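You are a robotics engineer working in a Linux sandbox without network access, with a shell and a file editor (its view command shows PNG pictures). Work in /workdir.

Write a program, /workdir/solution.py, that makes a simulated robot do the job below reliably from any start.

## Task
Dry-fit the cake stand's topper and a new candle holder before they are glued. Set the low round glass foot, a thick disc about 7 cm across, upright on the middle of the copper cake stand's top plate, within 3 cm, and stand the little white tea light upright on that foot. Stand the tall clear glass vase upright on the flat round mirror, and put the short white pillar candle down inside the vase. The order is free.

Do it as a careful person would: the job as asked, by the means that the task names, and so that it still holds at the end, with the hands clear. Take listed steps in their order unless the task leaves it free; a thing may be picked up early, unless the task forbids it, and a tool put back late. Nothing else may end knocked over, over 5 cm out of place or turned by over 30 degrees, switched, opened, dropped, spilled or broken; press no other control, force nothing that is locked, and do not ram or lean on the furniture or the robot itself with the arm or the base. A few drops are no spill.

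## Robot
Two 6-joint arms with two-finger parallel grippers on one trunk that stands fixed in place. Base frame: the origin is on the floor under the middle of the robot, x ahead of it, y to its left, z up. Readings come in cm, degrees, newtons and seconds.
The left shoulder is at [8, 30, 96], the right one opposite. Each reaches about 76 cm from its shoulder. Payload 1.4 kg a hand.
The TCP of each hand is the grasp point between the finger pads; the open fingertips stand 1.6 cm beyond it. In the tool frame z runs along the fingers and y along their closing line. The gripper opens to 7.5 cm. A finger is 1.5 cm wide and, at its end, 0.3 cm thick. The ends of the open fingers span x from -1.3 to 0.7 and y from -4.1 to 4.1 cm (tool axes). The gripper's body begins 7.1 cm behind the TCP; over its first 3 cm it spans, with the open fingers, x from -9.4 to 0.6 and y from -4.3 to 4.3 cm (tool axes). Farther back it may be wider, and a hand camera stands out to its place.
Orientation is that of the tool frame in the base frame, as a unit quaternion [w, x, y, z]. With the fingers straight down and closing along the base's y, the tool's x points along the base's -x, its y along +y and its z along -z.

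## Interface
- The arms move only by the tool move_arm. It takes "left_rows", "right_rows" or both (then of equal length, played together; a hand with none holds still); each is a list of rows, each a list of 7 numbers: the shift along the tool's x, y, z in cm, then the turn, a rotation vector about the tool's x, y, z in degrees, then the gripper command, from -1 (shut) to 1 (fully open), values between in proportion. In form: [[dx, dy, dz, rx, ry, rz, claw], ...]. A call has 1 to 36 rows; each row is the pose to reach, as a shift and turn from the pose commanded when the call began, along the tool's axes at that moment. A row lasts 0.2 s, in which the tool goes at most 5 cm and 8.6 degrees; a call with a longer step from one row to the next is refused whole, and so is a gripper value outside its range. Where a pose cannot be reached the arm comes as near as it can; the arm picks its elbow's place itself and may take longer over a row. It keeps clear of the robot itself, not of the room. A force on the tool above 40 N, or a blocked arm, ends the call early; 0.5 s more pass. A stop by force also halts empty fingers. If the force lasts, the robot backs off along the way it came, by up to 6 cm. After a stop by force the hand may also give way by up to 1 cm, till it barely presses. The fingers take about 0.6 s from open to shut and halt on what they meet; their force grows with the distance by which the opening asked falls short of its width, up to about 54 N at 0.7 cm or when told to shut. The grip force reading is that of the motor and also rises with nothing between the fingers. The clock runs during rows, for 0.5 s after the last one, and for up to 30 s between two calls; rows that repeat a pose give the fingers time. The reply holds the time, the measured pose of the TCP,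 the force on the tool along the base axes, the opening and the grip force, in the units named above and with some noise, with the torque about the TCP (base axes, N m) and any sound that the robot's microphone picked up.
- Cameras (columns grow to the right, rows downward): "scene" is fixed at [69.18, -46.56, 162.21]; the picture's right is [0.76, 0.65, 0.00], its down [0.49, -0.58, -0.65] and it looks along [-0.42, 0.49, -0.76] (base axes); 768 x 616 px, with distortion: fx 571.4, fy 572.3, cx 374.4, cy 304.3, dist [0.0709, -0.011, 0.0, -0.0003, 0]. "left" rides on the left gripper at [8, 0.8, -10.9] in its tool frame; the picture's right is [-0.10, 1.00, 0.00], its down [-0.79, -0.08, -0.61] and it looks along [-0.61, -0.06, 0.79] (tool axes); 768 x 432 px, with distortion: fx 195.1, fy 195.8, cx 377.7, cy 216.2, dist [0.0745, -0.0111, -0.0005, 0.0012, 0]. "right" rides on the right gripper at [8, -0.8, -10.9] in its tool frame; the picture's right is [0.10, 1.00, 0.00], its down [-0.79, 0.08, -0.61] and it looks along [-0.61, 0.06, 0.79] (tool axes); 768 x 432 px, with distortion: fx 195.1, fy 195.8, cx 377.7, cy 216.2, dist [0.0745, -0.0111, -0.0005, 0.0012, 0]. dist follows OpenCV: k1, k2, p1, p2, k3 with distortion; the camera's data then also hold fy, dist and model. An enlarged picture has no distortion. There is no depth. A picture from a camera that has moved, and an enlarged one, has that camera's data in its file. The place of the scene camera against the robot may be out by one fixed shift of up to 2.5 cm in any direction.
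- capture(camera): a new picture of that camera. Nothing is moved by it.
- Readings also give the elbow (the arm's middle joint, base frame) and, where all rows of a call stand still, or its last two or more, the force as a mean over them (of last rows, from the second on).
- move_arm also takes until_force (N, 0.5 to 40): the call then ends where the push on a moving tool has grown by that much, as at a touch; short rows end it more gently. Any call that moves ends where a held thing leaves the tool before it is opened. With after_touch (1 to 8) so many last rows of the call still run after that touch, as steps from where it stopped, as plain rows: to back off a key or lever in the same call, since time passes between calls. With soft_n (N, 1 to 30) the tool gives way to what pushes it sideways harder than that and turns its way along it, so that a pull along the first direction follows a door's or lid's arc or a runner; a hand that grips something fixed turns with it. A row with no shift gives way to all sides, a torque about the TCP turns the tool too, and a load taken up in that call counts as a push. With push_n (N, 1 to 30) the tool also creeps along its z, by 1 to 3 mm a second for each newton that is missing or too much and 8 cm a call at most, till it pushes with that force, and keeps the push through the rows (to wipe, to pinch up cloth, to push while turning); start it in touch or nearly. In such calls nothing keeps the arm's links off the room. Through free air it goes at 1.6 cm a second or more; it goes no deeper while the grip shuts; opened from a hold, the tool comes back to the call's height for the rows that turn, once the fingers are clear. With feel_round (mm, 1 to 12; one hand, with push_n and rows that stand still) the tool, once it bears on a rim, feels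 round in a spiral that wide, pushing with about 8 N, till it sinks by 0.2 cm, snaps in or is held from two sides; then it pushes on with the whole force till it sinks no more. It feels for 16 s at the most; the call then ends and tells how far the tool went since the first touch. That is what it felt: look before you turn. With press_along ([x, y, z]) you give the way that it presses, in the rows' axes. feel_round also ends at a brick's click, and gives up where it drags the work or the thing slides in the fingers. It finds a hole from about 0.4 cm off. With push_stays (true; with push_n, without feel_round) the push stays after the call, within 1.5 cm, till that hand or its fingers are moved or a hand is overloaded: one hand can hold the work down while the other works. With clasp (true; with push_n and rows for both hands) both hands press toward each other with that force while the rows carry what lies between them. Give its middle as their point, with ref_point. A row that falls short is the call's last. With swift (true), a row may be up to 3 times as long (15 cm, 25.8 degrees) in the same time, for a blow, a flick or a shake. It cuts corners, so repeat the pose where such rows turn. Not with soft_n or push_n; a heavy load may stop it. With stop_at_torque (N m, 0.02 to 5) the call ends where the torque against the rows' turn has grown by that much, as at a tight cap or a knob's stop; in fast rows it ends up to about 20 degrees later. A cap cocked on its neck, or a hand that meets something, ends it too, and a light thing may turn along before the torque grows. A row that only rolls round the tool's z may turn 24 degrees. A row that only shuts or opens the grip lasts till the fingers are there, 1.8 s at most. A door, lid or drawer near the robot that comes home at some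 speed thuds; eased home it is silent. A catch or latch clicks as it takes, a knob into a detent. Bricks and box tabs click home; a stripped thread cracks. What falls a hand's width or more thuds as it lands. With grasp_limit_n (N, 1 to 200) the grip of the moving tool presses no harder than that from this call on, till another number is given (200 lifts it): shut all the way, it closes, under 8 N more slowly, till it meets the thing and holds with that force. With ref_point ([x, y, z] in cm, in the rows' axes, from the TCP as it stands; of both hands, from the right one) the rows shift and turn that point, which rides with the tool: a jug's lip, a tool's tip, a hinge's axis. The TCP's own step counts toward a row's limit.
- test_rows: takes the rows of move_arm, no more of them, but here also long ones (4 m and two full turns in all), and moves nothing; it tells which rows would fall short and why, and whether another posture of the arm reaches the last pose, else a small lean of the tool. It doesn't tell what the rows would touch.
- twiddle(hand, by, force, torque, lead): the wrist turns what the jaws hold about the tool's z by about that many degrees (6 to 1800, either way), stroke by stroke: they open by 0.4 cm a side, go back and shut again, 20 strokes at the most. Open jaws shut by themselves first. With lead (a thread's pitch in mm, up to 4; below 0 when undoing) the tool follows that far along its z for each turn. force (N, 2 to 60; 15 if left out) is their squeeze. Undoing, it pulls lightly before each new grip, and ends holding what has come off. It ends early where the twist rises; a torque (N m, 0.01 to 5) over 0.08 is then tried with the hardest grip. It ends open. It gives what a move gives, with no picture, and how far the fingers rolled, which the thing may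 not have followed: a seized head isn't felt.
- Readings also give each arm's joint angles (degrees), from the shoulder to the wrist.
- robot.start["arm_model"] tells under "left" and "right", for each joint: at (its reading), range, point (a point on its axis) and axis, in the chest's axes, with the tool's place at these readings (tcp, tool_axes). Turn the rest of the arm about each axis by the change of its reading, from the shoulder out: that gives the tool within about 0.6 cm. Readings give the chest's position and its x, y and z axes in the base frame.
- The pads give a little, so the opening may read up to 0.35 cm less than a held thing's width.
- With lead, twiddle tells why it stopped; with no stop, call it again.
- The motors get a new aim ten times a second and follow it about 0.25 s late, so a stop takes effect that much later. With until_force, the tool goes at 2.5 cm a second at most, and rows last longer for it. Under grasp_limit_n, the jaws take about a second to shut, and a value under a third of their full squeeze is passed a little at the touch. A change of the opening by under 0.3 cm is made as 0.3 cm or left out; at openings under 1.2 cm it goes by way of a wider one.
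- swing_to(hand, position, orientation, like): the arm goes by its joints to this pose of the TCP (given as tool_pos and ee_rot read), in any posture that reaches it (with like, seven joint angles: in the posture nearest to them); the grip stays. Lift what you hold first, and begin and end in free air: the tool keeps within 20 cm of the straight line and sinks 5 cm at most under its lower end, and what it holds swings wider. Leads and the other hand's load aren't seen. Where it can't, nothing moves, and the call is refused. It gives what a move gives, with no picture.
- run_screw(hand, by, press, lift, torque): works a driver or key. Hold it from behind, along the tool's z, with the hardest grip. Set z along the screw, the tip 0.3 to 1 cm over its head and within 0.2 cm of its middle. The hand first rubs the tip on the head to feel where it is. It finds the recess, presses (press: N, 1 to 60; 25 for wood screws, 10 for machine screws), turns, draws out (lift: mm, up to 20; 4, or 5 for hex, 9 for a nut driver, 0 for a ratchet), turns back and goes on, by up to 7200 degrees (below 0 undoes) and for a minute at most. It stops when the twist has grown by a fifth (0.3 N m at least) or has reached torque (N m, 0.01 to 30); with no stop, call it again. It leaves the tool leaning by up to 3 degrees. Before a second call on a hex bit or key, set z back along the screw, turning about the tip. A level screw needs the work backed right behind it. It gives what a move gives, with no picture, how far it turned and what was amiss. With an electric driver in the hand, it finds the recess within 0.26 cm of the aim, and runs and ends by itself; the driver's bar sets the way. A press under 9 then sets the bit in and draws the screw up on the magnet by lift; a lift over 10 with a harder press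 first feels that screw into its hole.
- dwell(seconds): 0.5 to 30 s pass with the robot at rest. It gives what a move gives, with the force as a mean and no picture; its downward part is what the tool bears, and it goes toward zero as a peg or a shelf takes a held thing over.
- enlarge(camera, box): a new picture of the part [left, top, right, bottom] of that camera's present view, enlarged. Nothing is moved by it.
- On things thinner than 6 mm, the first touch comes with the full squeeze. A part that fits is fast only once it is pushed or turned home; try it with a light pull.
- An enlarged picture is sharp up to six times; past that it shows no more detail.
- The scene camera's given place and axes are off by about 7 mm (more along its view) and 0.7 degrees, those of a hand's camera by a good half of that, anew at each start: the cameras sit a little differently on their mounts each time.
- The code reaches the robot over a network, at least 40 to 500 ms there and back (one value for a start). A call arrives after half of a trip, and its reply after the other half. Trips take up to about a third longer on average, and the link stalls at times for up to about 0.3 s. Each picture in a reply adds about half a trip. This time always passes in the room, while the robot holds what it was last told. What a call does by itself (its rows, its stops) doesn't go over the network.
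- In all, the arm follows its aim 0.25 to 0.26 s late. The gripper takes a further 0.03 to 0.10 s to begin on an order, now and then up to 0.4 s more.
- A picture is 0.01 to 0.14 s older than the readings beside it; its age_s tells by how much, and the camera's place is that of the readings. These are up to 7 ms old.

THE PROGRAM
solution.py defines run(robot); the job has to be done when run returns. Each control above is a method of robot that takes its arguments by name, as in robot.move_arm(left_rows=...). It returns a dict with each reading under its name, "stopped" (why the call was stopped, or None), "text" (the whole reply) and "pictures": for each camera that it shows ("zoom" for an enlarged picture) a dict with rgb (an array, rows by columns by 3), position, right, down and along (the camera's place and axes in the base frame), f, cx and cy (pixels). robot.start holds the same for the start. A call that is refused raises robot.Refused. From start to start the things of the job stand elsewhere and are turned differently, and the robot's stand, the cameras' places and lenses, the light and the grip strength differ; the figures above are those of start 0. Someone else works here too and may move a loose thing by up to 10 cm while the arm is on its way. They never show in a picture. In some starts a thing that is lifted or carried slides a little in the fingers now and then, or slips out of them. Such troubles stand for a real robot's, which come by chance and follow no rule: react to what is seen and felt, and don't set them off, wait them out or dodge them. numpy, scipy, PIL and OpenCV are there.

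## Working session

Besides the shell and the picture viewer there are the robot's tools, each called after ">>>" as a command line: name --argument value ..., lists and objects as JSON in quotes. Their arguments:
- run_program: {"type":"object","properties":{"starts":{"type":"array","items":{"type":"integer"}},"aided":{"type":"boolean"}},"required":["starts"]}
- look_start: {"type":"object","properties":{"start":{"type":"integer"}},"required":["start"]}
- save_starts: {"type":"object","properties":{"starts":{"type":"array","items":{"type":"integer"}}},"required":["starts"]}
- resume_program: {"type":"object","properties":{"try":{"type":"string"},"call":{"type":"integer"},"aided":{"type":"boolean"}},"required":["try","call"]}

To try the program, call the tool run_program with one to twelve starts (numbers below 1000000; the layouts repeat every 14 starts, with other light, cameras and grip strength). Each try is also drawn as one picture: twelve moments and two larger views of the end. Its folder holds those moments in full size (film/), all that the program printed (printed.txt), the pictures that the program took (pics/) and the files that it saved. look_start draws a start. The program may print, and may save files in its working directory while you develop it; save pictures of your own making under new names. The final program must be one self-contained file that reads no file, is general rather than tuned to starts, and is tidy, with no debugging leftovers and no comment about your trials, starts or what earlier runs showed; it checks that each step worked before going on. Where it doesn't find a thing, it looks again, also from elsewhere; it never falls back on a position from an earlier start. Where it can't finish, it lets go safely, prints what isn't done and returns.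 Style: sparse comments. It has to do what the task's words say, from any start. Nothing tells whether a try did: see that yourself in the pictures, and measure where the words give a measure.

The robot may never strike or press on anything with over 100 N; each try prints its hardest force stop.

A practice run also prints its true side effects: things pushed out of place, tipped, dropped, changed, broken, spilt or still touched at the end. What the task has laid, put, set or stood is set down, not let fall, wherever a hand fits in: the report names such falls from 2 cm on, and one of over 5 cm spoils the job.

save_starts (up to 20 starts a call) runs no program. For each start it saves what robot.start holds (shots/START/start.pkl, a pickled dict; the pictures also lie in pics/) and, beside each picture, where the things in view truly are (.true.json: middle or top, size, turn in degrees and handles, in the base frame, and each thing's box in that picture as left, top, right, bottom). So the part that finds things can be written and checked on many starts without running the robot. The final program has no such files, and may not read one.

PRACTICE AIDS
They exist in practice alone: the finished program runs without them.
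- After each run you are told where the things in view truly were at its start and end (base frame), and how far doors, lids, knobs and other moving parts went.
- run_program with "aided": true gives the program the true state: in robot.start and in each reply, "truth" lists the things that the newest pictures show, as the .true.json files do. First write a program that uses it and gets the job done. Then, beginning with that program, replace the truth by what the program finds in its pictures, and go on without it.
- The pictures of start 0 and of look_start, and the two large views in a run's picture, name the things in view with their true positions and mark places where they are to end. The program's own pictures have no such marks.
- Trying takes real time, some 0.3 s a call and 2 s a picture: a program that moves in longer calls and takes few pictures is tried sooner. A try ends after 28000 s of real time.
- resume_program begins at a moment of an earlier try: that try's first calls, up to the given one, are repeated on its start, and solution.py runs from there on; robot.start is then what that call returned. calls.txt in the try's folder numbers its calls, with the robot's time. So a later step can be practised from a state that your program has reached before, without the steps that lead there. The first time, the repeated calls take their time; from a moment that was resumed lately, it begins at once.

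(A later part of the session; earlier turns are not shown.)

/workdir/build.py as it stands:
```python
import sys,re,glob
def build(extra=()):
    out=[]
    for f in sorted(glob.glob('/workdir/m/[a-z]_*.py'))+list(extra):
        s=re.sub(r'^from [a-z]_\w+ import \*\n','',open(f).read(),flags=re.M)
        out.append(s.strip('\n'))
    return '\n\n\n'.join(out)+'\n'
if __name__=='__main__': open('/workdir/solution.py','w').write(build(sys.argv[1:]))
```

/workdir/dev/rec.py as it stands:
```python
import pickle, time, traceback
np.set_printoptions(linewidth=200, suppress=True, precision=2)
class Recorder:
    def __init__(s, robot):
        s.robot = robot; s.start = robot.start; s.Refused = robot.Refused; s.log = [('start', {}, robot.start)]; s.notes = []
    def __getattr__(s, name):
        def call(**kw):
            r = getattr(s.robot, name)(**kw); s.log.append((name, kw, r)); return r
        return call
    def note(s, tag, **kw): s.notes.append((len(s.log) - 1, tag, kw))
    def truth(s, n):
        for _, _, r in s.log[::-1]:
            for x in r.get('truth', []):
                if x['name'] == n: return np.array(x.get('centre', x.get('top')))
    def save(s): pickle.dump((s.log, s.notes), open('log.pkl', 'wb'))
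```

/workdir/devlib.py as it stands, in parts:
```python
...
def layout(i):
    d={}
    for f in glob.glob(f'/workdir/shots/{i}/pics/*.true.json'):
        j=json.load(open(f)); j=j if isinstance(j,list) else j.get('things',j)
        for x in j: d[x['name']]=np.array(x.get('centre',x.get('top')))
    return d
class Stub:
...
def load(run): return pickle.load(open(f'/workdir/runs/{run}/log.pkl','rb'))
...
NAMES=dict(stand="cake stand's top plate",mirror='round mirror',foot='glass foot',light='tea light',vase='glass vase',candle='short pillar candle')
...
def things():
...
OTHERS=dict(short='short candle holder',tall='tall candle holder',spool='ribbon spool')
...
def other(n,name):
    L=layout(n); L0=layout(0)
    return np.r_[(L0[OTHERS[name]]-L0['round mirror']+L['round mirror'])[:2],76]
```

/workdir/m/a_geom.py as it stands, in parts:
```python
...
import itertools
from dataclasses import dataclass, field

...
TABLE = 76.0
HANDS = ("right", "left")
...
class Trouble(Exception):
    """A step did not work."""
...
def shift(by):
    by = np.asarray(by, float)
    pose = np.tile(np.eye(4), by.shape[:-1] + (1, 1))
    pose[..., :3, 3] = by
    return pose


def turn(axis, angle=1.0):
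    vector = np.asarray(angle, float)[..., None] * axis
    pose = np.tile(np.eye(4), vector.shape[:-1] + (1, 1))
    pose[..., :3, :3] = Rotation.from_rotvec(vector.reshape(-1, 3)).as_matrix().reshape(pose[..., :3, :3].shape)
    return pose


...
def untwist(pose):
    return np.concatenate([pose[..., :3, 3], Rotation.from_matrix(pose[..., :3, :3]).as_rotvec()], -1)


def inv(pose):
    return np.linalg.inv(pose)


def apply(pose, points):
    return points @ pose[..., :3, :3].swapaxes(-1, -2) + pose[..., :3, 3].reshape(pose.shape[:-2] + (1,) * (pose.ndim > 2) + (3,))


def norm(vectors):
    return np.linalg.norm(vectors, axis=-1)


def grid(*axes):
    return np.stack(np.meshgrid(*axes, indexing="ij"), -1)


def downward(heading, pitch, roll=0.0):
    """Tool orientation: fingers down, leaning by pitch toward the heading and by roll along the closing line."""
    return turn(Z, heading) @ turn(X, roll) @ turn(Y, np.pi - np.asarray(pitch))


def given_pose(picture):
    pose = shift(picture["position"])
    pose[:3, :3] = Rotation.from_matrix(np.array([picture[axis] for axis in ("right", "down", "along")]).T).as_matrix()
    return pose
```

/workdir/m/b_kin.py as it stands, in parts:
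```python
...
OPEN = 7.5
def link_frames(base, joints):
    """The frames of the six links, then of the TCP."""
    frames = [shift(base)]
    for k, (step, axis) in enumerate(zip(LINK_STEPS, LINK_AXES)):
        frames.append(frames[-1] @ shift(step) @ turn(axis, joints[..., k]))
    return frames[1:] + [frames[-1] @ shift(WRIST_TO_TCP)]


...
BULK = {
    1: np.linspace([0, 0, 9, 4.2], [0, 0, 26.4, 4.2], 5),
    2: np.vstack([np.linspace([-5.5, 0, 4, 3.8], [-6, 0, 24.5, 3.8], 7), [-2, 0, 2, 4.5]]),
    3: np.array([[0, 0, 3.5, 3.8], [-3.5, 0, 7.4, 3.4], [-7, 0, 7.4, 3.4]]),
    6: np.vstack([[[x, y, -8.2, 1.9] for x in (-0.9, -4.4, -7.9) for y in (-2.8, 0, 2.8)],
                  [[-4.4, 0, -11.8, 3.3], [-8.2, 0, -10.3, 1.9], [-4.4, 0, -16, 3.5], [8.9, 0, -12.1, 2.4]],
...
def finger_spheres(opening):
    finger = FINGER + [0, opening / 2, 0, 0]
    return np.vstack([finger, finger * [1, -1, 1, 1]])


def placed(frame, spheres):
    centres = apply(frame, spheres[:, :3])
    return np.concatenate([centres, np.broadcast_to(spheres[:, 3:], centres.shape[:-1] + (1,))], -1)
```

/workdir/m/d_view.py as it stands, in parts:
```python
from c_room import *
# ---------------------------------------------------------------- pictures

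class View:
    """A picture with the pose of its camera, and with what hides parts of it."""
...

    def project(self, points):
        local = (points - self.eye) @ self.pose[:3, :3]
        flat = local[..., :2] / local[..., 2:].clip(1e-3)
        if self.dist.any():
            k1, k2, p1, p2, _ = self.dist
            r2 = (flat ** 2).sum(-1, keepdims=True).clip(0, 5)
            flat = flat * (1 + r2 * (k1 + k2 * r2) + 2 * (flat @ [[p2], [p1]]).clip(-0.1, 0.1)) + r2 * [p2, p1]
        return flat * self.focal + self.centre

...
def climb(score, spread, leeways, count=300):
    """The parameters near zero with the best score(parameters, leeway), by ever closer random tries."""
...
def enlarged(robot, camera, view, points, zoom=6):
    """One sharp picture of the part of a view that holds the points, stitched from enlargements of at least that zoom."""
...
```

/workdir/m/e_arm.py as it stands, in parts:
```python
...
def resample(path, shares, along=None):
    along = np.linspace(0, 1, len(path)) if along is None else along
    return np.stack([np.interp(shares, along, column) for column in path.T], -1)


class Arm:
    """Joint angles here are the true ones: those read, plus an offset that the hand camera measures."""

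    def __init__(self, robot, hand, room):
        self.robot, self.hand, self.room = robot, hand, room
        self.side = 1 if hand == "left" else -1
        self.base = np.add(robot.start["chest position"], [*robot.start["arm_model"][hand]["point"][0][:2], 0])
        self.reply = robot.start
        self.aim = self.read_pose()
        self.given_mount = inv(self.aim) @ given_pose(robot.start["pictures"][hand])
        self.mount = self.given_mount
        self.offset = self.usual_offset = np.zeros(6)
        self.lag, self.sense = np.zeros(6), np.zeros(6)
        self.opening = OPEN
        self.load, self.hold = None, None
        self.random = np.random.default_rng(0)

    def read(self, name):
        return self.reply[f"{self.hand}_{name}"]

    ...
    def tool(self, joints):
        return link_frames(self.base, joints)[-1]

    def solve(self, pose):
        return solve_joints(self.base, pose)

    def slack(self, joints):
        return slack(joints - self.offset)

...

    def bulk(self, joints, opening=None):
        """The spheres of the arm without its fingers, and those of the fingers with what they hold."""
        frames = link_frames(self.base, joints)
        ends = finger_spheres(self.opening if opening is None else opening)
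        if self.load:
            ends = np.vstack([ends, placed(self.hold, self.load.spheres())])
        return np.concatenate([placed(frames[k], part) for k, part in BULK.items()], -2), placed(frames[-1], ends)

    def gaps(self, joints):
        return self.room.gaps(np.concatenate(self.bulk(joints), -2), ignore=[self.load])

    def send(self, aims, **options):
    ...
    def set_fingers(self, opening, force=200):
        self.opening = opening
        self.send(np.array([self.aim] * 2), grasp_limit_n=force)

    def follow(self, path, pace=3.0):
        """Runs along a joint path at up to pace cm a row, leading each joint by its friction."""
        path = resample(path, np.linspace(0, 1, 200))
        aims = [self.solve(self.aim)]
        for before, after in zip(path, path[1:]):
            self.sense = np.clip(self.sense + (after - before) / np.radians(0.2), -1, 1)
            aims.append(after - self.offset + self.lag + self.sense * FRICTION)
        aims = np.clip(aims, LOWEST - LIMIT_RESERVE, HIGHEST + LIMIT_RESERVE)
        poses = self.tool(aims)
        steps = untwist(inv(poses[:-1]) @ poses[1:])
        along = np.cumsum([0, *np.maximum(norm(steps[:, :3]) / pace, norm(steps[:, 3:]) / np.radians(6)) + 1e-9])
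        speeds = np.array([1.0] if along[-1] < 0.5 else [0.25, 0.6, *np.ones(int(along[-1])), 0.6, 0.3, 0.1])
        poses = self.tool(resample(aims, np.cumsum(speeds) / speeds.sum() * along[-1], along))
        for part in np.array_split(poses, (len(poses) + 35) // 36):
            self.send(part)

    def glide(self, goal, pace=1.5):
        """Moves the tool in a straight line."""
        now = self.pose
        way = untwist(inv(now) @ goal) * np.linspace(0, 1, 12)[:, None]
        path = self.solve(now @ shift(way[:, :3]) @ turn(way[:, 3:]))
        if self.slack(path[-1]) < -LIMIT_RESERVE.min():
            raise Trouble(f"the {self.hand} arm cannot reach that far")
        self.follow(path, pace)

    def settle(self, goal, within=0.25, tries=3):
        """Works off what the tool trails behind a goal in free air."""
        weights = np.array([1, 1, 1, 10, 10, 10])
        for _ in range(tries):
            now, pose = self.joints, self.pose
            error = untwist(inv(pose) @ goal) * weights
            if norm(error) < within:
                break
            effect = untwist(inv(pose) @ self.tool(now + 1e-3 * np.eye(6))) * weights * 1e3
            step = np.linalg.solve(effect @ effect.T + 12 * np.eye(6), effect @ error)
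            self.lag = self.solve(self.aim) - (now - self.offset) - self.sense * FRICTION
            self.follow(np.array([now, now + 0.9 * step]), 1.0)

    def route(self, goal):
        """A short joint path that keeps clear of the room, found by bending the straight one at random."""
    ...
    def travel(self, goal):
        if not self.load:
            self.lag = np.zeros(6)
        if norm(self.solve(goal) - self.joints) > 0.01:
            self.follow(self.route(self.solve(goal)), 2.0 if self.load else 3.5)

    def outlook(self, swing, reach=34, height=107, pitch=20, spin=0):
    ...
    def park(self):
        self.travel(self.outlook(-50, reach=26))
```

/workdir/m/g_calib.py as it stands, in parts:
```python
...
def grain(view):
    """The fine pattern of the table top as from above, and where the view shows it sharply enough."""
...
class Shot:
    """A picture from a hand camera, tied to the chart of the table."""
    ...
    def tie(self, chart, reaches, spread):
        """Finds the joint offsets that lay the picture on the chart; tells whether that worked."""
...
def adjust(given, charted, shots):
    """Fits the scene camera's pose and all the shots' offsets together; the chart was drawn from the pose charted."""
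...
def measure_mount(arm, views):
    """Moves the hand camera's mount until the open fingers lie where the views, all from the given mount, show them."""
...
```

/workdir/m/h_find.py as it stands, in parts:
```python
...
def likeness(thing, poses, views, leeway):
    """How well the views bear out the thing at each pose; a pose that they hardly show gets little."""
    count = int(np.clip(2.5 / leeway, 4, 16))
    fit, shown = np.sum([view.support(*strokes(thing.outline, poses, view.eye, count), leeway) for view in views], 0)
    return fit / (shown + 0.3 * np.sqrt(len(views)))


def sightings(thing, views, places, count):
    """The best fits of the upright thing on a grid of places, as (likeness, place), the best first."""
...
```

```bash
cd /workdir && cat > m/c_room.py <<'E'
from b_kin import *
# ---------------------------------------------------------------- the things and the room

@dataclass(eq=False)
class Thing:
    """A round thing; its frame lies in the middle of its underside."""
    name: str
    bulk: list                      # cylinders: radius, bottom, top
    outline: list                   # convex pieces: how much greyer than the table, and (radius, height) pairs
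    least: float                    # the likeness from which it counts as seen
    seat: float = 0.0               # height of the surface that another thing stands on
    play: float = 0.0               # how far from its middle that thing may stand
    mouth: float = 0.0              # how low the TCP can go over it
    pose: np.ndarray = None

    @property
    def radius(self):
        return max(part[0] for part in self.bulk)

    @property
    def height(self):
        return self.bulk[-1][2]

    @property
    def place(self):
        return self.pose[:3, 3]

    def stands_on(self, other):
        if self.pose is None or other.pose is None:
            return False
        off = self.place - other.place - other.seat * Z
        return norm(off[:2]) < other.play and abs(off[2]) < 1

    def box(self, margin):
        side = self.radius + margin
        return apply(self.pose, grid([-side, side], [-side, side], [-1, self.height + 1]).reshape(-1, 3))

    def spheres(self):
        """Small spheres that line the thing from within."""
        rings = []
        for radius, bottom, top in self.bulk:
            size = min(0.8, (top - bottom) / 2)
            for z in np.linspace(bottom + size, top - size, int((top - bottom) / 4) + 1):
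                rings.append(np.c_[circle(radius - size, z, 8), np.full(8, size)])
        return np.vstack(rings)


def circle(radius, z, count):
    angles = np.arange(count) * 2 * np.pi / count
    return np.stack([radius * np.cos(angles), radius * np.sin(angles), np.full(count, z)], -1)


def cylinder_gap(spheres, x, y, radius, bottom, top):
    side = np.hypot(spheres[..., 0] - x, spheres[..., 1] - y) - radius
    end = np.maximum(bottom - spheres[..., 2], spheres[..., 2] - top)
    return np.hypot(side.clip(0), end.clip(0)) + np.maximum(side, end).clip(None, 0) - spheres[..., 3]


class Room:
    """The things of the job, and the tall ones that stand in its way."""

    def __init__(self):
        self.stand = Thing("cake stand", [(4.4, 0, 21), (10.2, 9.5, 11.4), (8.1, 21, 22.9)],
                           [(-0.3, [(7.85, 22.95)]), (-0.3, [(9.7, 11.2)])], 0.08, seat=21.6, play=2.7)
        self.mirror = Thing("mirror", [(6.35, 0, 0.3)], [(1, [(6.35, 0.3)])], 0.25, seat=0.3, play=2)
        self.vase = Thing("vase", [(4.1, 0, 18)], [(1, [(4.1, 0.1), (4.1, 18)]), (0.5, [(3.7, 0.7)]), (0, [(4, 18)])],
                          0.12, seat=0.9, play=1.8, mouth=18.3)
        self.candle = Thing("pillar candle", [(2.9, 0, 9.4)],
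                            [(1, [(2.9, 0.2), (2.9, 9.1)]), (1, [(2.88, 9.1)]), (0.5, [(1.95, 8.7)])], 0.18)
        self.foot = Thing("glass foot", [(3.6, 0, 1.7), (2.2, 1.7, 2.45)],
                          [(1, [(3.6, 0.25), (2.95, 1.8), (2.1, 2.5)]), (0, [(3.62, 0.06)])], 0.18, seat=2.45, play=1.5)
        self.light = Thing("tea light", [(1.9, 0, 1.7), (0.5, 1.7, 3.6)],
                           [(0.5, [(1.9, 0.2), (1.9, 1.8)]), (1, [(1.9, 1.8)]), (0.5, [(1.6, 1.8)])], 0.22)
        holders = [Thing("candle holder", [(4.4, 0, top)], [(-1, [(3.95, top)]), (0.5, [(4.25, top - 10.7), (4.25, top)])], 0.12)
                   for top in (19.6, 23.6)]
        spool = Thing("ribbon spool", [(4.8, 0, 5.9)], [(-0.5, [(4.7, 5.8)]), (-0.5, [(1.25, 5.8)]), (0.5, [(4.75, 0.1)])], 0.15)
        self.needed = [self.stand, self.mirror, self.vase, self.candle, self.foot, self.light]
        self.things = [*holders, spool, *self.needed]
        self.goals = {self.vase: self.mirror, self.candle: self.vase, self.foot: self.stand, self.light: self.foot}

    def undone(self):
        return [thing for thing, support in self.goals.items() if not thing.stands_on(support)]

    def gaps(self, spheres, ignore=(), table=True):
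        """How far spheres stay from the trunk, the table and the things."""
        x, z, size = spheres[..., 0], spheres[..., 2], spheres[..., 3]
        gap = np.minimum(np.maximum(x - 14, z - 89.5) - size, cylinder_gap(spheres, 0, 0, 6, 0, 200))
        if table:
            gap = np.minimum(gap, z - TABLE - size)
        for thing in self.things:
            if thing.pose is not None and thing not in ignore:
                px, py, pz = thing.place
                for radius, bottom, top in thing.bulk:
                    gap = np.minimum(gap, cylinder_gap(spheres, px, py, radius, pz + bottom, pz + top))
        return gap
E
python3 - <<'E'
s=open('/workdir/m/e_arm.py').read()
s=s.replace('''    def bulk(self, joints, opening=None):
        """The spheres of the arm without its fingers, and those of the fingers with what they hold."""
        frames = link_frames(self.base, joints)
        ends = finger_spheres(self.opening if opening is None else opening)
        if self.load:
            ends = np.vstack([ends, placed(self.hold, self.load.spheres())])
        return np.concatenate([placed(frames[k], part) for k, part in BULK.items()], -2), placed(frames[-1], ends)

    def gaps(self, joints):
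        return self.room.gaps(np.concatenate(self.bulk(joints), -2), ignore=[self.load])
''','''    def bulk(self, joints, opening=None):
        """The spheres of the arm without its fingers, and those of the fingers."""
        frames = link_frames(self.base, joints)
        fingers = finger_spheres(self.read("grip_width") if opening is None else opening)
        return np.concatenate([placed(frames[k], part) for k, part in BULK.items()], -2), placed(frames[-1], fingers)

    def gaps(self, joints):
        carried = [placed(self.tool(joints) @ self.hold, self.load.spheres())] if self.load else []
        return self.room.gaps(np.concatenate([*self.bulk(joints), *carried], -2), ignore=[self.load])
''')
s=s.replace('''    def follow(self, path, pace=3.0):
        """Runs along a joint path at up to pace cm a row, leading each joint by its friction."""
        path = resample(path, np.linspace(0, 1, 200))
''','''    def follow(self, path):
        """Runs along a joint path, the slower the nearer to things, leading each joint by its friction."""
        path = resample(path, np.linspace(0, 1, 200))
        pace = np.clip(self.gaps(path[1:]).min(-1) / 1.5, 1, 2.2 if self.load else 3.5)
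''')
s=s.replace("def glide(self, goal, pace=1.5):","def glide(self, goal):").replace("self.follow(path, pace)","self.follow(path)").replace("self.follow(np.array([now, now + 0.9 * step]), 1.0)","self.follow(np.array([now, now + 0.9 * step]))")
s=s.replace('''            self.lag = np.zeros(6)
        if norm(self.solve(goal) - self.joints) > 0.01:
            self.follow(self.route(self.solve(goal)), 2.0 if self.load else 3.5)
''','''            self.lag, self.offset = np.zeros(6), self.usual_offset
        if norm(self.solve(goal) - self.joints) > 0.04:
            self.follow(self.route(self.solve(goal)))

    def rise(self):
        """Lifts the hand over everything: aside as little as needed, then straight up."""
        now, ways = self.pose, []
        heading = np.arctan2(*(now[:2, 3] - self.base[:2])[::-1])
        for step, pitch in itertools.product(grid(np.arange(-6, 1, 1.5), np.arange(-6, 9.1, 1.5), [0]).reshape(-1, 3),
                                             np.radians([15, 22, 30])):
            aside = shift(step) @ now
            top = shift([*aside[:2, 3], 107]) @ downward(heading, pitch)
            path = self.solve(np.concatenate([straight(now, aside, 4), straight(aside, top, 10)]))
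            if self.slack(path[4:]).min() > 0:
                gaps = self.gaps(path)
                strain = 3 * ((2.5 - gaps[4:]).clip(0) ** 2).max(1).sum() + 30 * (gaps[0].clip(None, 1.5) - gaps[1:4]).clip(0).max()
                ways.append((norm(step) + 5 * pitch + strain, path))
        if not ways:
            raise Trouble(f"the {self.hand} hand cannot be lifted")
        path = min(ways, key=lambda way: way[0])[1]
        self.follow(path[:4])
        self.follow(path[4:])
''')
s=s.replace('''        now = self.pose
        way = untwist(inv(now) @ goal) * np.linspace(0, 1, 12)[:, None]
        path = self.solve(now @ shift(way[:, :3]) @ turn(way[:, 3:]))
''','''        path = self.solve(straight(self.pose, goal, 12))
''')
s=s.replace('''class Arm:
''','''def straight(start, goal, count):
    way = untwist(inv(start) @ goal) * np.linspace(0, 1, count)[:, None]
    return start @ shift(way[:, :3]) @ turn(way[:, 3:])


class Arm:
''')
open('/workdir/m/e_arm.py','w').write(s)
E
cat > m/f_plan.py <<'E'
from e_arm import *
# ---------------------------------------------------------------- choosing how to move a thing

HEADINGS = turn(Z, np.radians(np.arange(0, 360, 10)))
HOVER = 2.8


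@dataclass
class Grip:
    """How a thing is taken: a point of the tool is brought to a point of the thing."""
    on_tool: tuple
    on_thing: list                  # the choices
    best_pitch: float
    opening: float
    width: tuple                    # least and most that the fingers read while they hold it
    force: float
    rise: float                     # how far above the grasp the hand comes and goes

    def choices(self):
        """Tool poses in the thing's frame, and what each costs."""
        for point, pitch in itertools.product(self.on_thing, range(-10, 61, 5)):
            cost = ((pitch - self.best_pitch) / 15) ** 2
            yield shift(point) @ downward(0, np.radians(pitch)) @ shift(np.negative(self.on_tool)), cost


GRIPS = {
    "vase": Grip((-1.2, 0, -1.2), [(0, 3.95, 17.7), (0, -3.95, 17.7)], 20, 3.4, (0.15, 1.2), 200, 5.5),
    "pillar candle": Grip((-0.2, 0, 1.3), [(0, 0, 7.9)], 25, OPEN, (4.9, 6.1), 200, 4.2),
    "glass foot": Grip((0, 0, 1.3), [(0, 0, 2.15)], 15, 6, (3.6, 4.7), 200, 3),
    "tea light": Grip((0, 0, 1.3), [(0, 0, 0.9)], 15, 5.8, (3.1, 4.1), 20, 4.5),
}


@dataclass
class Move:
    cost: float
    thing: Thing
    arm: Arm = None
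    grasp: np.ndarray = None        # the tool in the thing's frame


def stance_costs(arm, tools, rise, opening, touched, held=None):
    """What it costs to stand at each tool pose and to rise from it; infinite where the arm can't."""
    joints = arm.solve(shift(np.linspace(0, rise, 3)[:, None] * Z)[:, None] @ tools)
    reserve = np.degrees(arm.slack(joints).min(0))
    able = reserve > 1
    costs = np.full(len(tools), np.inf)
    if able.any():
        joints = joints[:, able]
        body, fingers = arm.bulk(joints, opening)
        gap = np.minimum(arm.room.gaps(body, [held]).min((0, 2)), arm.room.gaps(fingers, touched, table=False).min((0, 2)) + 0.5)
        stretch = (40 - np.degrees(joints[..., 2].min(0))).clip(0)
        costs[able] = (np.where(gap > 0.7, (4 - gap).clip(0) ** 2, np.inf) + ((8 - reserve[able]).clip(0) / 5) ** 2
                       + (stretch / 12) ** 2 + joints[0, :, 4] ** 2 + 0.5 * joints[0, :, 5] ** 2)
    return costs


def release_poses(support, grasps):
    """Tool poses that let go of a thing on the support, and how far above them the thing clears its top."""
    seated = shift(support.place + support.seat * Z) @ grasps
    short = np.clip(support.place[2] + support.mouth - seated[..., 2, 3].min(), 0, None)
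    return shift(short * Z) @ seated, support.height + HOVER - support.seat - short


def best_release(arm, thing, support, grasp):
    """The cost of setting the thing on the support with this grasp, and the grasp turned to its best heading."""
    tools, rise = release_poses(support, HEADINGS @ grasp)
    touched = [thing, support, arm.room.goals.get(support)]
    costs = stance_costs(arm, tools, rise, GRIPS[thing.name].opening, touched, thing)
    return costs.min(), HEADINGS[costs.argmin()] @ grasp


def best_move(arms, thing):
    grip, best = GRIPS[thing.name], Move(np.inf, thing)
    for arm, (grasp, cost) in itertools.product(arms, sorted(grip.choices(), key=lambda choice: choice[1])):
        if cost < best.cost:
            costs = cost + stance_costs(arm, thing.pose @ HEADINGS @ grasp, grip.rise, grip.opening, [thing])
            if costs.min() < best.cost:
                costs += best_release(arm, thing, arm.room.goals[thing], grasp)[0]
            if costs.min() < best.cost:
                best = Move(costs.min(), thing, arm, HEADINGS[costs.argmin()] @ grasp)
    return best


def next_move(arms, room):
    """The first move of the order that leaves the hands the most room."""
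    known = {}

    def cheapest():
        undone = tuple(room.undone())
        if undone and undone not in known:
            options = []
            for thing in undone:
                support, pose = room.goals[thing], thing.pose
                if support not in undone:
                    move = best_move(arms, thing)
                    thing.pose = shift(support.place + support.seat * Z)
                    options.append((min(move.cost, 100) + 0.99 * cheapest()[0], move))
                    thing.pose = pose
            known[undone] = min(options, key=lambda option: (option[1].arm is None, option[0]))
        return known.get(undone, (0, None))

    return cheapest()[1]
E
cat > t.py <<'E'
from devlib import *
from f_plan import *
import time
for i in map(int,sys.argv[1:]):
    room=Room(); L=layout(i)
    for k,n in NAMES.items(): getattr(room,k).pose=shift([*L[n][:2],76])
    for t,k in zip(room.things,OTHERS): t.pose=shift(other(i,k))
    arms=[Arm(Stub(i),h,room) for h in HANDS]; txt=''; t0=time.time()
    while room.undone():
        m=next_move(arms,room); su=room.goals[m.thing]
        if m.arm:
            z=m.grasp[:3,2]; c,g=best_release(m.arm,m.thing,su,m.grasp); hd=lambda g: np.degrees(np.arctan2(-g[0,1],g[1,1]))
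            txt+=f' | {m.thing.name[-5:]} {m.arm.hand[0]} {m.cost:4.1f}({c:.1f}) p{np.degrees(np.arcsin(m.grasp[2,0])*-1):.0f} h{hd(m.grasp):.0f}>{hd(g):.0f}'
        else: txt+=f' | {m.thing.name} NONE'
        m.thing.pose=shift(su.place+su.seat*Z)
    print(i,txt,'%.1fs'%(time.time()-t0),flush=True)
E
export OMP_NUM_THREADS=1; (python3 t.py 0 1 2 3 4 5 6 > o1 & python3 t.py 7 8 9 10 11 12 13 > o2; wait); cat o1 o2
```

```text
0  |  foot l  1.8(0.0) p20 h40>-20 | light l  0.6(0.0) p20 h-10>-20 | vase r  0.0(0.0) p20 h10>40 | andle l  1.0(0.0) p40 h-30>-50 0.5s
1  |  foot l  3.2(0.0) p15 h60>-20 | light l  2.1(0.0) p15 h-10>-20 | vase r  0.0(0.0) p20 h20>40 | andle r  1.0(0.0) p40 h30>30 0.5s
2  |  foot l  0.5(0.0) p20 h20>-20 | light l  0.0(0.0) p15 h-60>-20 | vase r  0.0(0.0) p20 h-0>30 | andle r  1.0(0.0) p40 h30>30 0.4s
3  |  foot l 10.1(0.0) p15 h60>-20 | light l  0.0(0.0) p15 h-40>-20 | vase r  0.0(0.0) p20 h10>40 | andle l  0.6(0.0) p35 h-10>-50 0.5s
4  |  foot l  7.5(0.0) p15 h40>-20 | light l  1.2(0.0) p20 h-40>-20 | vase r  0.0(0.0) p20 h10>40 | andle r  0.3(0.0) p25 h70>30 0.5s
5  |  foot l  7.8(0.0) p25 h30>-20 | light l  0.1(0.0) p20 h-40>-20 | vase r  0.4(0.0) p25 h-20>20 | andle l  2.0(0.0) p45 h-0>-50 0.4s
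6  |  foot l 10.5(0.0) p15 h50>-20 | light l  0.1(0.0) p15 h-40>-20 | vase r  0.0(0.0) p20 h10>40 | andle l  1.4(0.0) p40 h20>-50 0.5s
7  | vase r  0.1(0.0) p25 h10>30 |  foot l  4.2(0.0) p30 h30>-0 | light l  0.1(0.0) p20 h-50>-0 | andle l  5.1(0.0) p55 h-30>-30 0.4s
8  |  foot l  6.3(0.0) p30 h-70>-20 | light l  0.1(0.0) p20 h-50>-20 | vase r  1.4(0.0) p35 h-0>20 | andle l  2.1(0.0) p45 h-10>-50 0.4s
9  |  foot l  2.8(0.0) p15 h40>-20 | light l  0.6(0.0) p20 h-40>-20 | vase r  0.0(0.0) p20 h-0>40 | andle r  0.2(0.0) p25 h10>30 0.5s
10  |  foot l  5.7(0.0) p35 h-50>-20 | light l  0.1(0.0) p15 h-30>-20 | vase r  0.0(0.0) p20 h-0>40 | andle r  0.8(0.0) p35 h10>30 0.4s
11  |  foot l  1.5(0.0) p15 h-80>-20 | light l  0.5(0.0) p20 h-40>-20 | vase r  0.0(0.0) p20 h10>40 | andle l  0.7(0.1) p35 h-10>-50 0.5s
12  |  foot l  5.2(0.0) p20 h50>-20 | light l  1.2(0.0) p15 h-30>-20 | vase r  0.0(0.0) p20 h10>40 | andle l  0.6(0.0) p35 h-10>-50 0.5s
13  |  foot l  8.0(0.0) p25 h30>-20 | light l  3.3(0.0) p20 h-10>-20 | vase r  0.0(0.0) p20 h-0>20 | andle l  3.9(0.0) p50 h-0>-50 0.5s
```

```bash
cd /workdir && python3 - <<'E'
s=open('m/h_find.py').read()
s+='''

def patch(middle, reach):
    steps = np.arange(-reach, reach + 0.4, 0.8)
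    return middle + grid(steps, steps, [0])[:, :, 0]


def measure_hold(arm, view):
    """Finds how the load lies in the fingers; tells whether it is seen there."""
    def holds(moves):
        return shift(moves[:, :3]) @ turn(moves[:, 3:] @ [X, Y]) @ arm.hold

    def score(moves, leeway):
        return likeness(arm.load, arm.pose @ holds(moves), [view], leeway)

    move = climb(score, np.array([0.4, 0.15, 0.5, 0.03, 0.07]), (0.4, 0.2, 0.1, 0.05), 200)[None]
    seen = score(move, 0.1)[0] > 0.6 * arm.load.least
    if seen:
        arm.hold = holds(move)[0]
    return seen
'''
open('m/h_find.py','w').write(s)
E
cat > m/i_eyes.py <<'E'
from h_find import *
# ---------------------------------------------------------------- looking

WORK_BOX = grid([22, 80], [-42, 44], [TABLE, TABLE + 14]).reshape(-1, 3)
WORK_PLACES = grid(np.arange(22, 82, 0.8), np.arange(-42, 50, 0.8), [TABLE])[:, :, 0]
FINGER_BOX = grid([-3, 3], [-6, 6], [-2.5, 3]).reshape(-1, 3)
OUTLOOKS = {"right": [(5, 36, 107, 22, -30), (35, 40, 105, 22, 0), (30, 44, 106, 28, 60), (55, 44, 106, 28, 50)],
            "left": [(5, 40, 108, 25, -20), (50, 44, 106, 30, -60), (50, 40, 106, 28, -10), (75, 44, 106, 28, -60)]}


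class Eyes:
    def __init__(self, robot, room, arms):
        self.robot, self.room, self.arms = robot, room, arms
        self.given = self.pose = given_pose(robot.start["pictures"]["scene"])
        self.chart = None

    def scene_view(self, points=WORK_BOX, zoom=2.4):
        picture = self.robot.capture(camera="scene")["pictures"]["scene"]
        cover = np.vstack([part for arm in self.arms for part in arm.bulk(arm.joints)])
        return enlarged(self.robot, "scene", View(picture, self.pose, cover), points, zoom)

    def hand_view(self, arm):
        """A picture from where the arm stands; it also tells the arm where that truly is."""
        shot = Shot(arm)
        arm.sure = shot.tie(self.chart, (16, 4), 2 * Shot.WANDER if arm.load else Shot.WANDER)
        arm.offset = shot.offset
        return shot.view()

    def close_view(self, arm, view, thing):
        return enlarged(self.robot, arm.hand, view, thing.box(2), 1)

    def survey(self):
        """Lifts the arms one by one, ties all cameras to the table's grain and finds the things."""
        shots, wide = [], []
        for arm in self.arms:
            arm.set_fingers(0)
            arm.rise()
            arm.set_fingers(OPEN)
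            tips = []
            for outlook in OUTLOOKS[arm.hand]:
                arm.travel(arm.outlook(*outlook))
                shots.append(Shot(arm))
                wide.append(enlarged(self.robot, arm.hand, shots[-1].view(), WORK_BOX, 2))
                tips.append(enlarged(self.robot, arm.hand, View(shots[-1].picture, arm.given_mount), FINGER_BOX, 1))
            arm.park()
            measure_mount(arm, tips)
            scene = self.scene_view()
            chart = grain(scene)[0]
            tied = [shot for shot in shots if shot.tie(chart, (56, 10, 4), Shot.OFFSET)]
            if not any(shot.arm is arm for shot in tied):
                raise Trouble(f"the {arm.hand} camera cannot be tied to the table")
            scene.pose = self.pose = adjust(self.given, self.pose, tied)
            views = [scene] + [view.seen_from(shot.view()) for shot, view in zip(shots, wide) if shot in tied]
            self.search(self.room.stand, views)
        self.chart = sum(grain(view)[0] for view in [scene, *views])
        for thing in self.room.things:
            self.search(thing, views)

    def look_around(self, arms):
        """Views of the whole table from above; the arms end parked."""
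        views = []
        for arm in self.arms:
            arm.park()
        for arm in arms:
            arm.set_fingers(OPEN)
            for outlook in OUTLOOKS[arm.hand]:
                arm.travel(arm.outlook(*outlook))
                view = self.hand_view(arm)
                if arm.sure:
                    views.append(enlarged(self.robot, arm.hand, view, WORK_BOX, 2))
            arm.park()
        return [self.scene_view(), *views]

    def best_sighting(self, thing, views, grids):
        """The likeness and place of the best fit that leaves room for the other things."""
        others = [other for other in self.room.things if other.pose is not None and other not in
                  (thing, self.room.goals.get(thing)) and self.room.goals.get(other) is not thing]
        found = [sighting for places in grids for sighting in sightings(thing, views, places, min(12, len(places) // 4))]
        free = [(fit, place) for fit, place in found
                if all(norm(place - other.place) > 0.8 * (thing.bulk[0][0] + other.bulk[0][0]) for other in others)]
        return max(free, key=lambda sighting: sighting[0], default=(0, None))

    def search(self, thing, views):
        """Looks for a thing all over the table and on its goal."""
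        support, grids = self.room.goals.get(thing), [WORK_PLACES]
        if support and support.pose is not None:
            grids.append(patch(support.place + support.seat * Z, support.radius))
        fit, place = self.best_sighting(thing, views, grids)
        thing.pose = shift(place) if fit > thing.least else None

    def locate(self, thing, views, reach=2.4):
        """Looks for a thing near its last place; tells whether it is seen."""
        fit, place = self.best_sighting(thing, views, [patch(thing.place, reach)])
        if fit > thing.least:
            thing.pose = shift(place)
        return fit > thing.least

    def notice_moves(self, things, views):
        """Follows things that someone has moved across the table; tells whether there were any."""
        moved = False
        for thing in things:
            here = self.best_sighting(thing, views, [patch(thing.place, 1.6)])[0]
            if here < 1.3 * thing.least:
                fit, place = self.best_sighting(thing, views, [patch([*thing.place[:2], TABLE], 12)])
                if fit > max(thing.least, 1.6 * here):
                    thing.pose, moved = shift(place), True
        return moved
E
cat > m/j_job.py <<'E'
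from i_eyes import *
# ---------------------------------------------------------------- the job

def above(pose, height):
    return shift(height * Z) @ pose


class Job:
    def __init__(self, robot):
        self.room = Room()
        self.arms = [Arm(robot, hand, self.room) for hand in HANDS]
        self.eyes = Eyes(robot, self.room, self.arms)

    def inspect(self, arm, thing):
        """Looks at a thing from close by and at the tall ones around it; tells whether all stand as they did."""
        room, eyes = self.room, self.eyes
        wide = eyes.hand_view(arm)
        close, scene = eyes.close_view(arm, wide, thing), eyes.scene_view()
        tall = [other for other in (room.vase, room.candle) if other not in (thing, arm.load) and other in room.undone()]
        still = not eyes.notice_moves(tall, [wide, scene])
        if eyes.locate(thing, [close, scene]):
            fit_closely(thing, close, arm.sure)
            return still
        if eyes.notice_moves([thing], [enlarged(arm.robot, arm.hand, wide, thing.box(11), 2), scene]):
            return False
        raise Trouble(f"the {thing.name} is not where it was")

    def take(self, move):
        """Picks a thing up; tells whether it did, or has found that things were moved."""
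        arm, thing, grip = move.arm, move.thing, GRIPS[move.thing.name]
        arm.set_fingers(grip.opening)
        arm.travel(above(thing.pose @ move.grasp, grip.rise))
        arm.settle(above(thing.pose @ move.grasp, grip.rise), 0.5)
        if not self.inspect(arm, thing):
            return False
        goal = thing.pose @ move.grasp
        arm.glide(above(goal, grip.rise - 1.2))
        arm.settle(above(goal, grip.rise - 1.2))
        arm.glide(goal)
        if norm((arm.pose - goal)[:3, 3]) > 1.2:
            raise Trouble(f"the fingers did not get round the {thing.name}")
        arm.settle(goal, tries=2)
        hold = inv(arm.pose) @ thing.pose
        arm.set_fingers(0, grip.force)
        self.check_grip(arm, thing)
        hold[1, 3] = inv(move.grasp)[1, 3]
        arm.load, arm.hold = thing, hold
        lifted = above(arm.pose, 3)
        arm.glide(lifted)
        arm.settle(lifted, 0.5)
        self.check_grip(arm, thing)
        return True

    def check_grip(self, arm, thing):
        least, most = GRIPS[thing.name].width
        if not least < arm.read("grip_width") < most:
            raise Trouble(f"the fingers do not hold the {thing.name}")

    def look_at_load(self, arm):
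        self.check_grip(arm, arm.load)
        arm.load.pose = arm.pose @ arm.hold
        view = self.eyes.close_view(arm, Shot(arm).view(), arm.load)
        measure_hold(arm, view)

    def bring(self, arm, support):
        """Carries the load over the support; gives the pose that sets it down and the height of the hand above that."""
        for _ in range(4):
            cost, grasp = best_release(arm, arm.load, support, inv(arm.hold))
            if cost == np.inf:
                break
            arm.travel(above(*release_poses(support, grasp)))
            arm.settle(above(*release_poses(support, grasp)), 0.5)
            before = arm.hold
            self.look_at_load(arm)
            if self.inspect(arm, support):
                return release_poses(support, grasp @ before @ inv(arm.hold))
        raise Trouble(f"the {arm.load.name} cannot be brought to the {support.name}")

    def put(self, arm, goal, rise):
        """Lowers the load till its weight is off the arm, lets go and lifts the hand."""
        thing = arm.load
        arm.glide(above(goal, rise - 1.2))
        arm.settle(above(goal, rise - 1.2))
        arm.glide(above(goal, 0.2))
        if arm.pose[2, 3] > goal[2, 3] + 2:
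            arm.glide(above(goal, rise))
            raise Trouble(f"the {thing.name} does not go down")
        if thing is not self.room.candle:
            arm.lag = np.zeros(6)
            arm.glide(above(goal, -0.3))
        self.check_grip(arm, thing)
        self.let_go(arm)

    def let_go(self, arm):
        thing, grip, pose = arm.load, GRIPS[arm.load.name], arm.pose
        thing.pose = shift((pose @ arm.hold)[:3, 3])
        arm.set_fingers(min(grip.opening, arm.read("grip_width") + (0.85 if thing is self.room.candle else 3)))
        if thing is self.room.candle:
            arm.set_fingers(4.8)
        arm.load, arm.lag = None, np.zeros(6)
        arm.glide(above(pose, grip.rise))

    def carry_out(self, move):
        arm, thing, support = move.arm, move.thing, self.room.goals[move.thing]
        for other in self.arms:
            if other is not arm:
                other.park()
        if self.take(move):
            self.look_at_load(arm)
            self.put(arm, *self.bring(arm, support))
            thing.pose[2, 3] = support.place[2] + support.seat
            arm.set_fingers(OPEN)
            views = [self.eyes.close_view(arm, self.eyes.hand_view(arm), thing), self.eyes.scene_view(thing.box(6), 1)]
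            if not (self.eyes.locate(thing, views) and thing.stands_on(support)):
                raise Trouble(f"the {thing.name} is not seen on the {support.name}")

    def work(self):
        self.eyes.survey()
        for _ in range(8):
            if not self.room.undone():
                break
            try:
                self.carry_out(next_move(self.arms, self.room))
            except Trouble as trouble:
                print(trouble)
                if any(arm.load for arm in self.arms) or "seen on" not in str(trouble):
                    return
        for arm in self.arms:
            arm.park()


def run(robot):
    Job(robot).work()
E
python3 - <<'E'
s=open('/workdir/m/h_find.py').read()
s=s.replace('''def measure_hold''','''def fit_closely(thing, view, sure):
    """Puts a thing where one close view shows it; a camera that is unsure of its place may also be off in height."""
    move = climb(lambda moves, leeway: likeness(thing, shift(moves) @ thing.pose, [view], leeway),
                 np.array([0.3, 0.3, 1e-3 if sure else 0.25]), (0.2, 0.1, 0.05), 80)
    if likeness(thing, shift([move]) @ thing.pose, [view], 0.1)[0] > 0.8 * thing.least:
        thing.pose = shift(move) @ thing.pose


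def measure_hold''')
open('/workdir/m/h_find.py','w').write(s)
s=open('/workdir/m/d_view.py').read()
s=s.replace('''    def project(self''','''    def seen_from(self, other):
        """The same picture with the pose and the cover of another view."""
        self.pose, self.cover, self.layers = other.pose, other.cover, {}
        return self

    def project(self''')
open('/workdir/m/d_view.py','w').write(s)
s=open('/workdir/m/e_arm.py').read()
s=s.replace("        self.lag, self.sense =","        self.sure = False\n        self.lag, self.sense =")
open('/workdir/m/e_arm.py','w').write(s)
s=open('/workdir/m/a_geom.py').read()
s=s.replace("dataclass, field","dataclass")
open('/workdir/m/a_geom.py','w').write(s)
E
cat > dev/trace.py <<'E'
TRUE={'cake stand':"cake stand's top plate",'mirror':'round mirror','vase':'glass vase','pillar candle':'short pillar candle','glass foot':'glass foot','tea light':'tea light'}
MID={'cake stand':21.6,'mirror':.3,'vase':9,'pillar candle':4.7,'glass foot':1.22,'tea light':1.8}
REC=None; LINES=[]
def say(*a): LINES.append(f'[{len(REC.log)-1}] '+' '.join(str(x) for x in a))
def tru(thing):
    for _,_,r in REC.log[::-1]:
        for x in r.get('truth',[]):
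            if x['name']==TRUE.get(thing.name) and (thing.name!='mirror' or 'top' in x): return np.array(x.get('centre',x.get('top')))-Z*MID[thing.name],x.get('tilt')
    return None,None
def pack(v): return (cv2.imencode('.jpg',v.rgb,[1,97])[1],v.focal,v.centre,v.dist,None if v.filled is None else v.filled>0,v.pose,v.cover)
def wrap(owner,name,after):
    old=getattr(owner,name) if owner else globals()[name]
    def new(*a,**k):
        pre=getattr(after,'pre',lambda *a,**k:None)(*a,**k); r=old(*a,**k); after(r,pre,*a,**k); return r
    setattr(owner,name,new) if owner else globals().__setitem__(name,new)
def a_sight(r,pre,s,thing,views,grids):
    n=grids[0].shape[0]; say('  sight',thing.name,'n',n,'views',len(views),'fit %.2f'%r[0],r[1],'each',np.array([likeness(thing,shift([r[1]]),[v],.15)[0] for v in views]) if r[1] is not None else '','true',*tru(thing))
    if n<50: REC.note('sight',thing=thing.name,views=[pack(v) for v in views],place=r[1],n=n,truth=tru(thing),fit=r[0])
wrap(Eyes,'best_sighting',a_sight)
def a_close(r,pre,thing,view,sure): say('  close',thing.name,sure,thing.place-pre,'%.2f'%likeness(thing,thing.pose[None],[view],.1)[0])
a_close.pre=lambda thing,view,sure: thing.place.copy()
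wrap(None,'fit_closely',a_close)
def a_hold(r,pre,arm,view):
    P=arm.pose@arm.hold; say('  hold',arm.load.name,r,untwist(arm.hold@inv(pre))*[1,1,1,57,57,57],'%.2f'%likeness(arm.load,P[None],[view],.1)[0],'at',P[:3,3],'tilt %.1f'%np.degrees(np.arccos(min(1,P[2,2]))),'true',*tru(arm.load),'w',arm.read('grip_width'))
    REC.note('hold',thing=arm.load.name,view=pack(view),tool=arm.pose,before=pre,after=arm.hold,truth=tru(arm.load))
a_hold.pre=lambda arm,view: arm.hold.copy()
wrap(None,'measure_hold',a_hold)
def a_move(r,pre,arms,room):
    if r and r.arm: say('MOVE',r.thing.name,r.arm.hand,'cost %.1f'%r.cost,'pitch %.0f'%np.degrees(-np.arcsin(r.grasp[2,0])),'head %.0f'%np.degrees(np.arctan2(-r.grasp[0,1],r.grasp[1,1])))
    else: say('MOVE none',r and r.thing.name)
wrap(None,'next_move',a_move)
def a_glide(r,pre,arm,goal,*a,**k): say('   glide err',arm.pose[:3,3]-goal[:3,3],'z %.1f'%goal[2,3],'F',arm.read('wrist_force'))
wrap(Arm,'glide',a_glide)
def a_settle(r,pre,arm,goal,*a,**k): say('   settle err',arm.pose[:3,3]-goal[:3,3],'rot %.1f'%np.degrees(norm(untwist(inv(goal)@arm.pose)[3:])))
wrap(Arm,'settle',a_settle)
def a_fing(r,pre,arm,*a,**k): say('   fingers',a,arm.read('grip_width'),arm.read('grip_force'),'moved',arm.pose[:3,3]-pre,'THUD' if 'heard' in arm.reply['text'] else '')
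a_fing.pre=lambda arm,*a,**k: arm.pose[:3,3]
wrap(Arm,'set_fingers',a_fing)
def a_route(r,pre,arm,goal): g=arm.gaps(resample(r,np.linspace(0,1,40))).min(-1); say('   route',arm.hand,'gaps %.1f %.1f %.1f'%(g[0],g.min(),g[-1]))
wrap(Arm,'route',a_route)
def a_tie(r,pre,s,*a): say('   tie',len(s.points),(s.arm.tool(s.read+s.offset)-s.arm.tool(s.read+pre))[:3,3])
a_tie.pre=lambda s,*a: s.offset
wrap(Shot,'tie',a_tie)
_init=Trouble.__init__
def _tr(s,*a): _init(s,*a); say('TROUBLE',*a,'|',REC.log[-1][2].get('stopped'))
Trouble.__init__=_tr
_run=run
def run(robot):
    global REC
    REC=Recorder(robot); t0=time.process_time()
    try: _run(REC)
    finally:
        open('trace.txt','w').write('\n'.join(LINES)+f'\ncpu {time.process_time()-t0:.0f}\n')
        REC.log=[(n,k,{a:b for a,b in r.items() if a!='pictures' or i==0}) for i,(n,k,r) in enumerate(REC.log)]; REC.save()
E
python3 build.py dev/rec.py dev/trace.py && python3 -c "import solution"
```

```text
(no output)
```

>>> run_program --starts '[2]' --aided true

```text
start 2: the program ran to its end; ended at 137 s after 112 calls; force stops 0; side effects: vase foot is still touched; picture: runs/015_start2/film.png
truly, at the start (base frame, cm): glass foot middle [54.5, 6.9, 77.2], turned -6.0 degrees; cake stand's top plate top [38.5, 20.3, 97.6], turned -46.0 degrees; tea light middle [29.1, -3.8, 77.8], turned 120.0 degrees; glass foot's top top [54.5, 6.9, 78.5], turned -6.0 degrees; glass vase middle [47.2, -23.5, 85.0], turned 8.0 degrees; round mirror top [42.4, -7.1, 76.3], turned -45.0 degrees; short pillar candle middle [64.3, -7.7, 80.7], turned -53.0 degrees; cake stand middle [38.5, 20.1, 87.5], turned -46.0 degrees; loaded glue stick middle [46.7, 35.7, 77.6], slid to 0.0 (shut 0.0, open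 9.6); glue gun switch middle [50.2, 37.4, 79.0], slid to 0.6 (shut 0.0, open 0.6); glue gun middle [55.2, 39.2, 77.3], turned -9.0 degrees; glue gun trigger middle [53.2, 38.8, 77.3], turned to -0.0 degrees (shut 0.0, open 17.0); wire stand middle [59.3, 35.8, 77.4], turned to -0.0 degrees (shut 0.0, open 75.0); short candle holder middle [64.5, 27.9, 85.8], turned -25.0 degrees; bead trim middle [41.9, 7.0, 77.2]; tall candle holder middle [65.1, 36.9, 87.8], turned -5.0 degrees
truly, at the end (base frame, cm): glass foot middle [55.4, 15.5, 77.2], turned -12.0 degrees; tea light middle [29.1, -3.8, 77.8], turned 120.0 degrees; glass foot's top top [55.4, 15.5, 78.5], turned -12.0 degrees; glass vase middle [47.2, -23.5, 85.0], turned 8.0 degrees; round mirror top [42.4, -7.1, 76.3], turned -45.0 degrees; short pillar candle middle [64.3, -7.7, 80.7], turned -53.0 degrees; bead trim middle [41.9, 7.0, 77.2]; ribbon spool middle [70.6, 21.2, 78.9], turned -45.0 degrees; short candle holder middle [64.5, 27.9, 85.8], turned -25.0 degrees; gem middle [66.7, 1.1, 76.7], turned -123.0 degrees; gem middle [70.0, 4.4, 76.7], turned -122.0 degrees; cake stand middle [38.5, 20.1, 87.5], turned -46.0 degrees; gem middle [70.2, -1.9, 76.7], turned -81.0 degrees; gem tray middle [71.8, -0.4, 76.6], turned -45.0 degrees; glue gun middle [55.2, 39.2, 77.3], turned -9.0 degrees; gem middle [73.7, 1.4, 76.7], turned -80.0 degrees
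truly, parts that move: loaded glue stick slides from 0 (shut) to 96 (open) mm: 0 at the start, 0 to 0 on the way, 0 at the end; glue gun switch slides from 0 (shut) to 6 (open) mm: 6 at the start, 6 to 6 on the way, 6 at the end; glue gun trigger turns from 0 (shut) to 17 (open) degrees: -0 at the start, -0 to -0 on the way, -0 at the end; wire stand turns from 0 (shut) to 75 (open) degrees: -0 at the start, -0 to -0 on the way, -0 at the end
the fingers do not hold the glass foot
```

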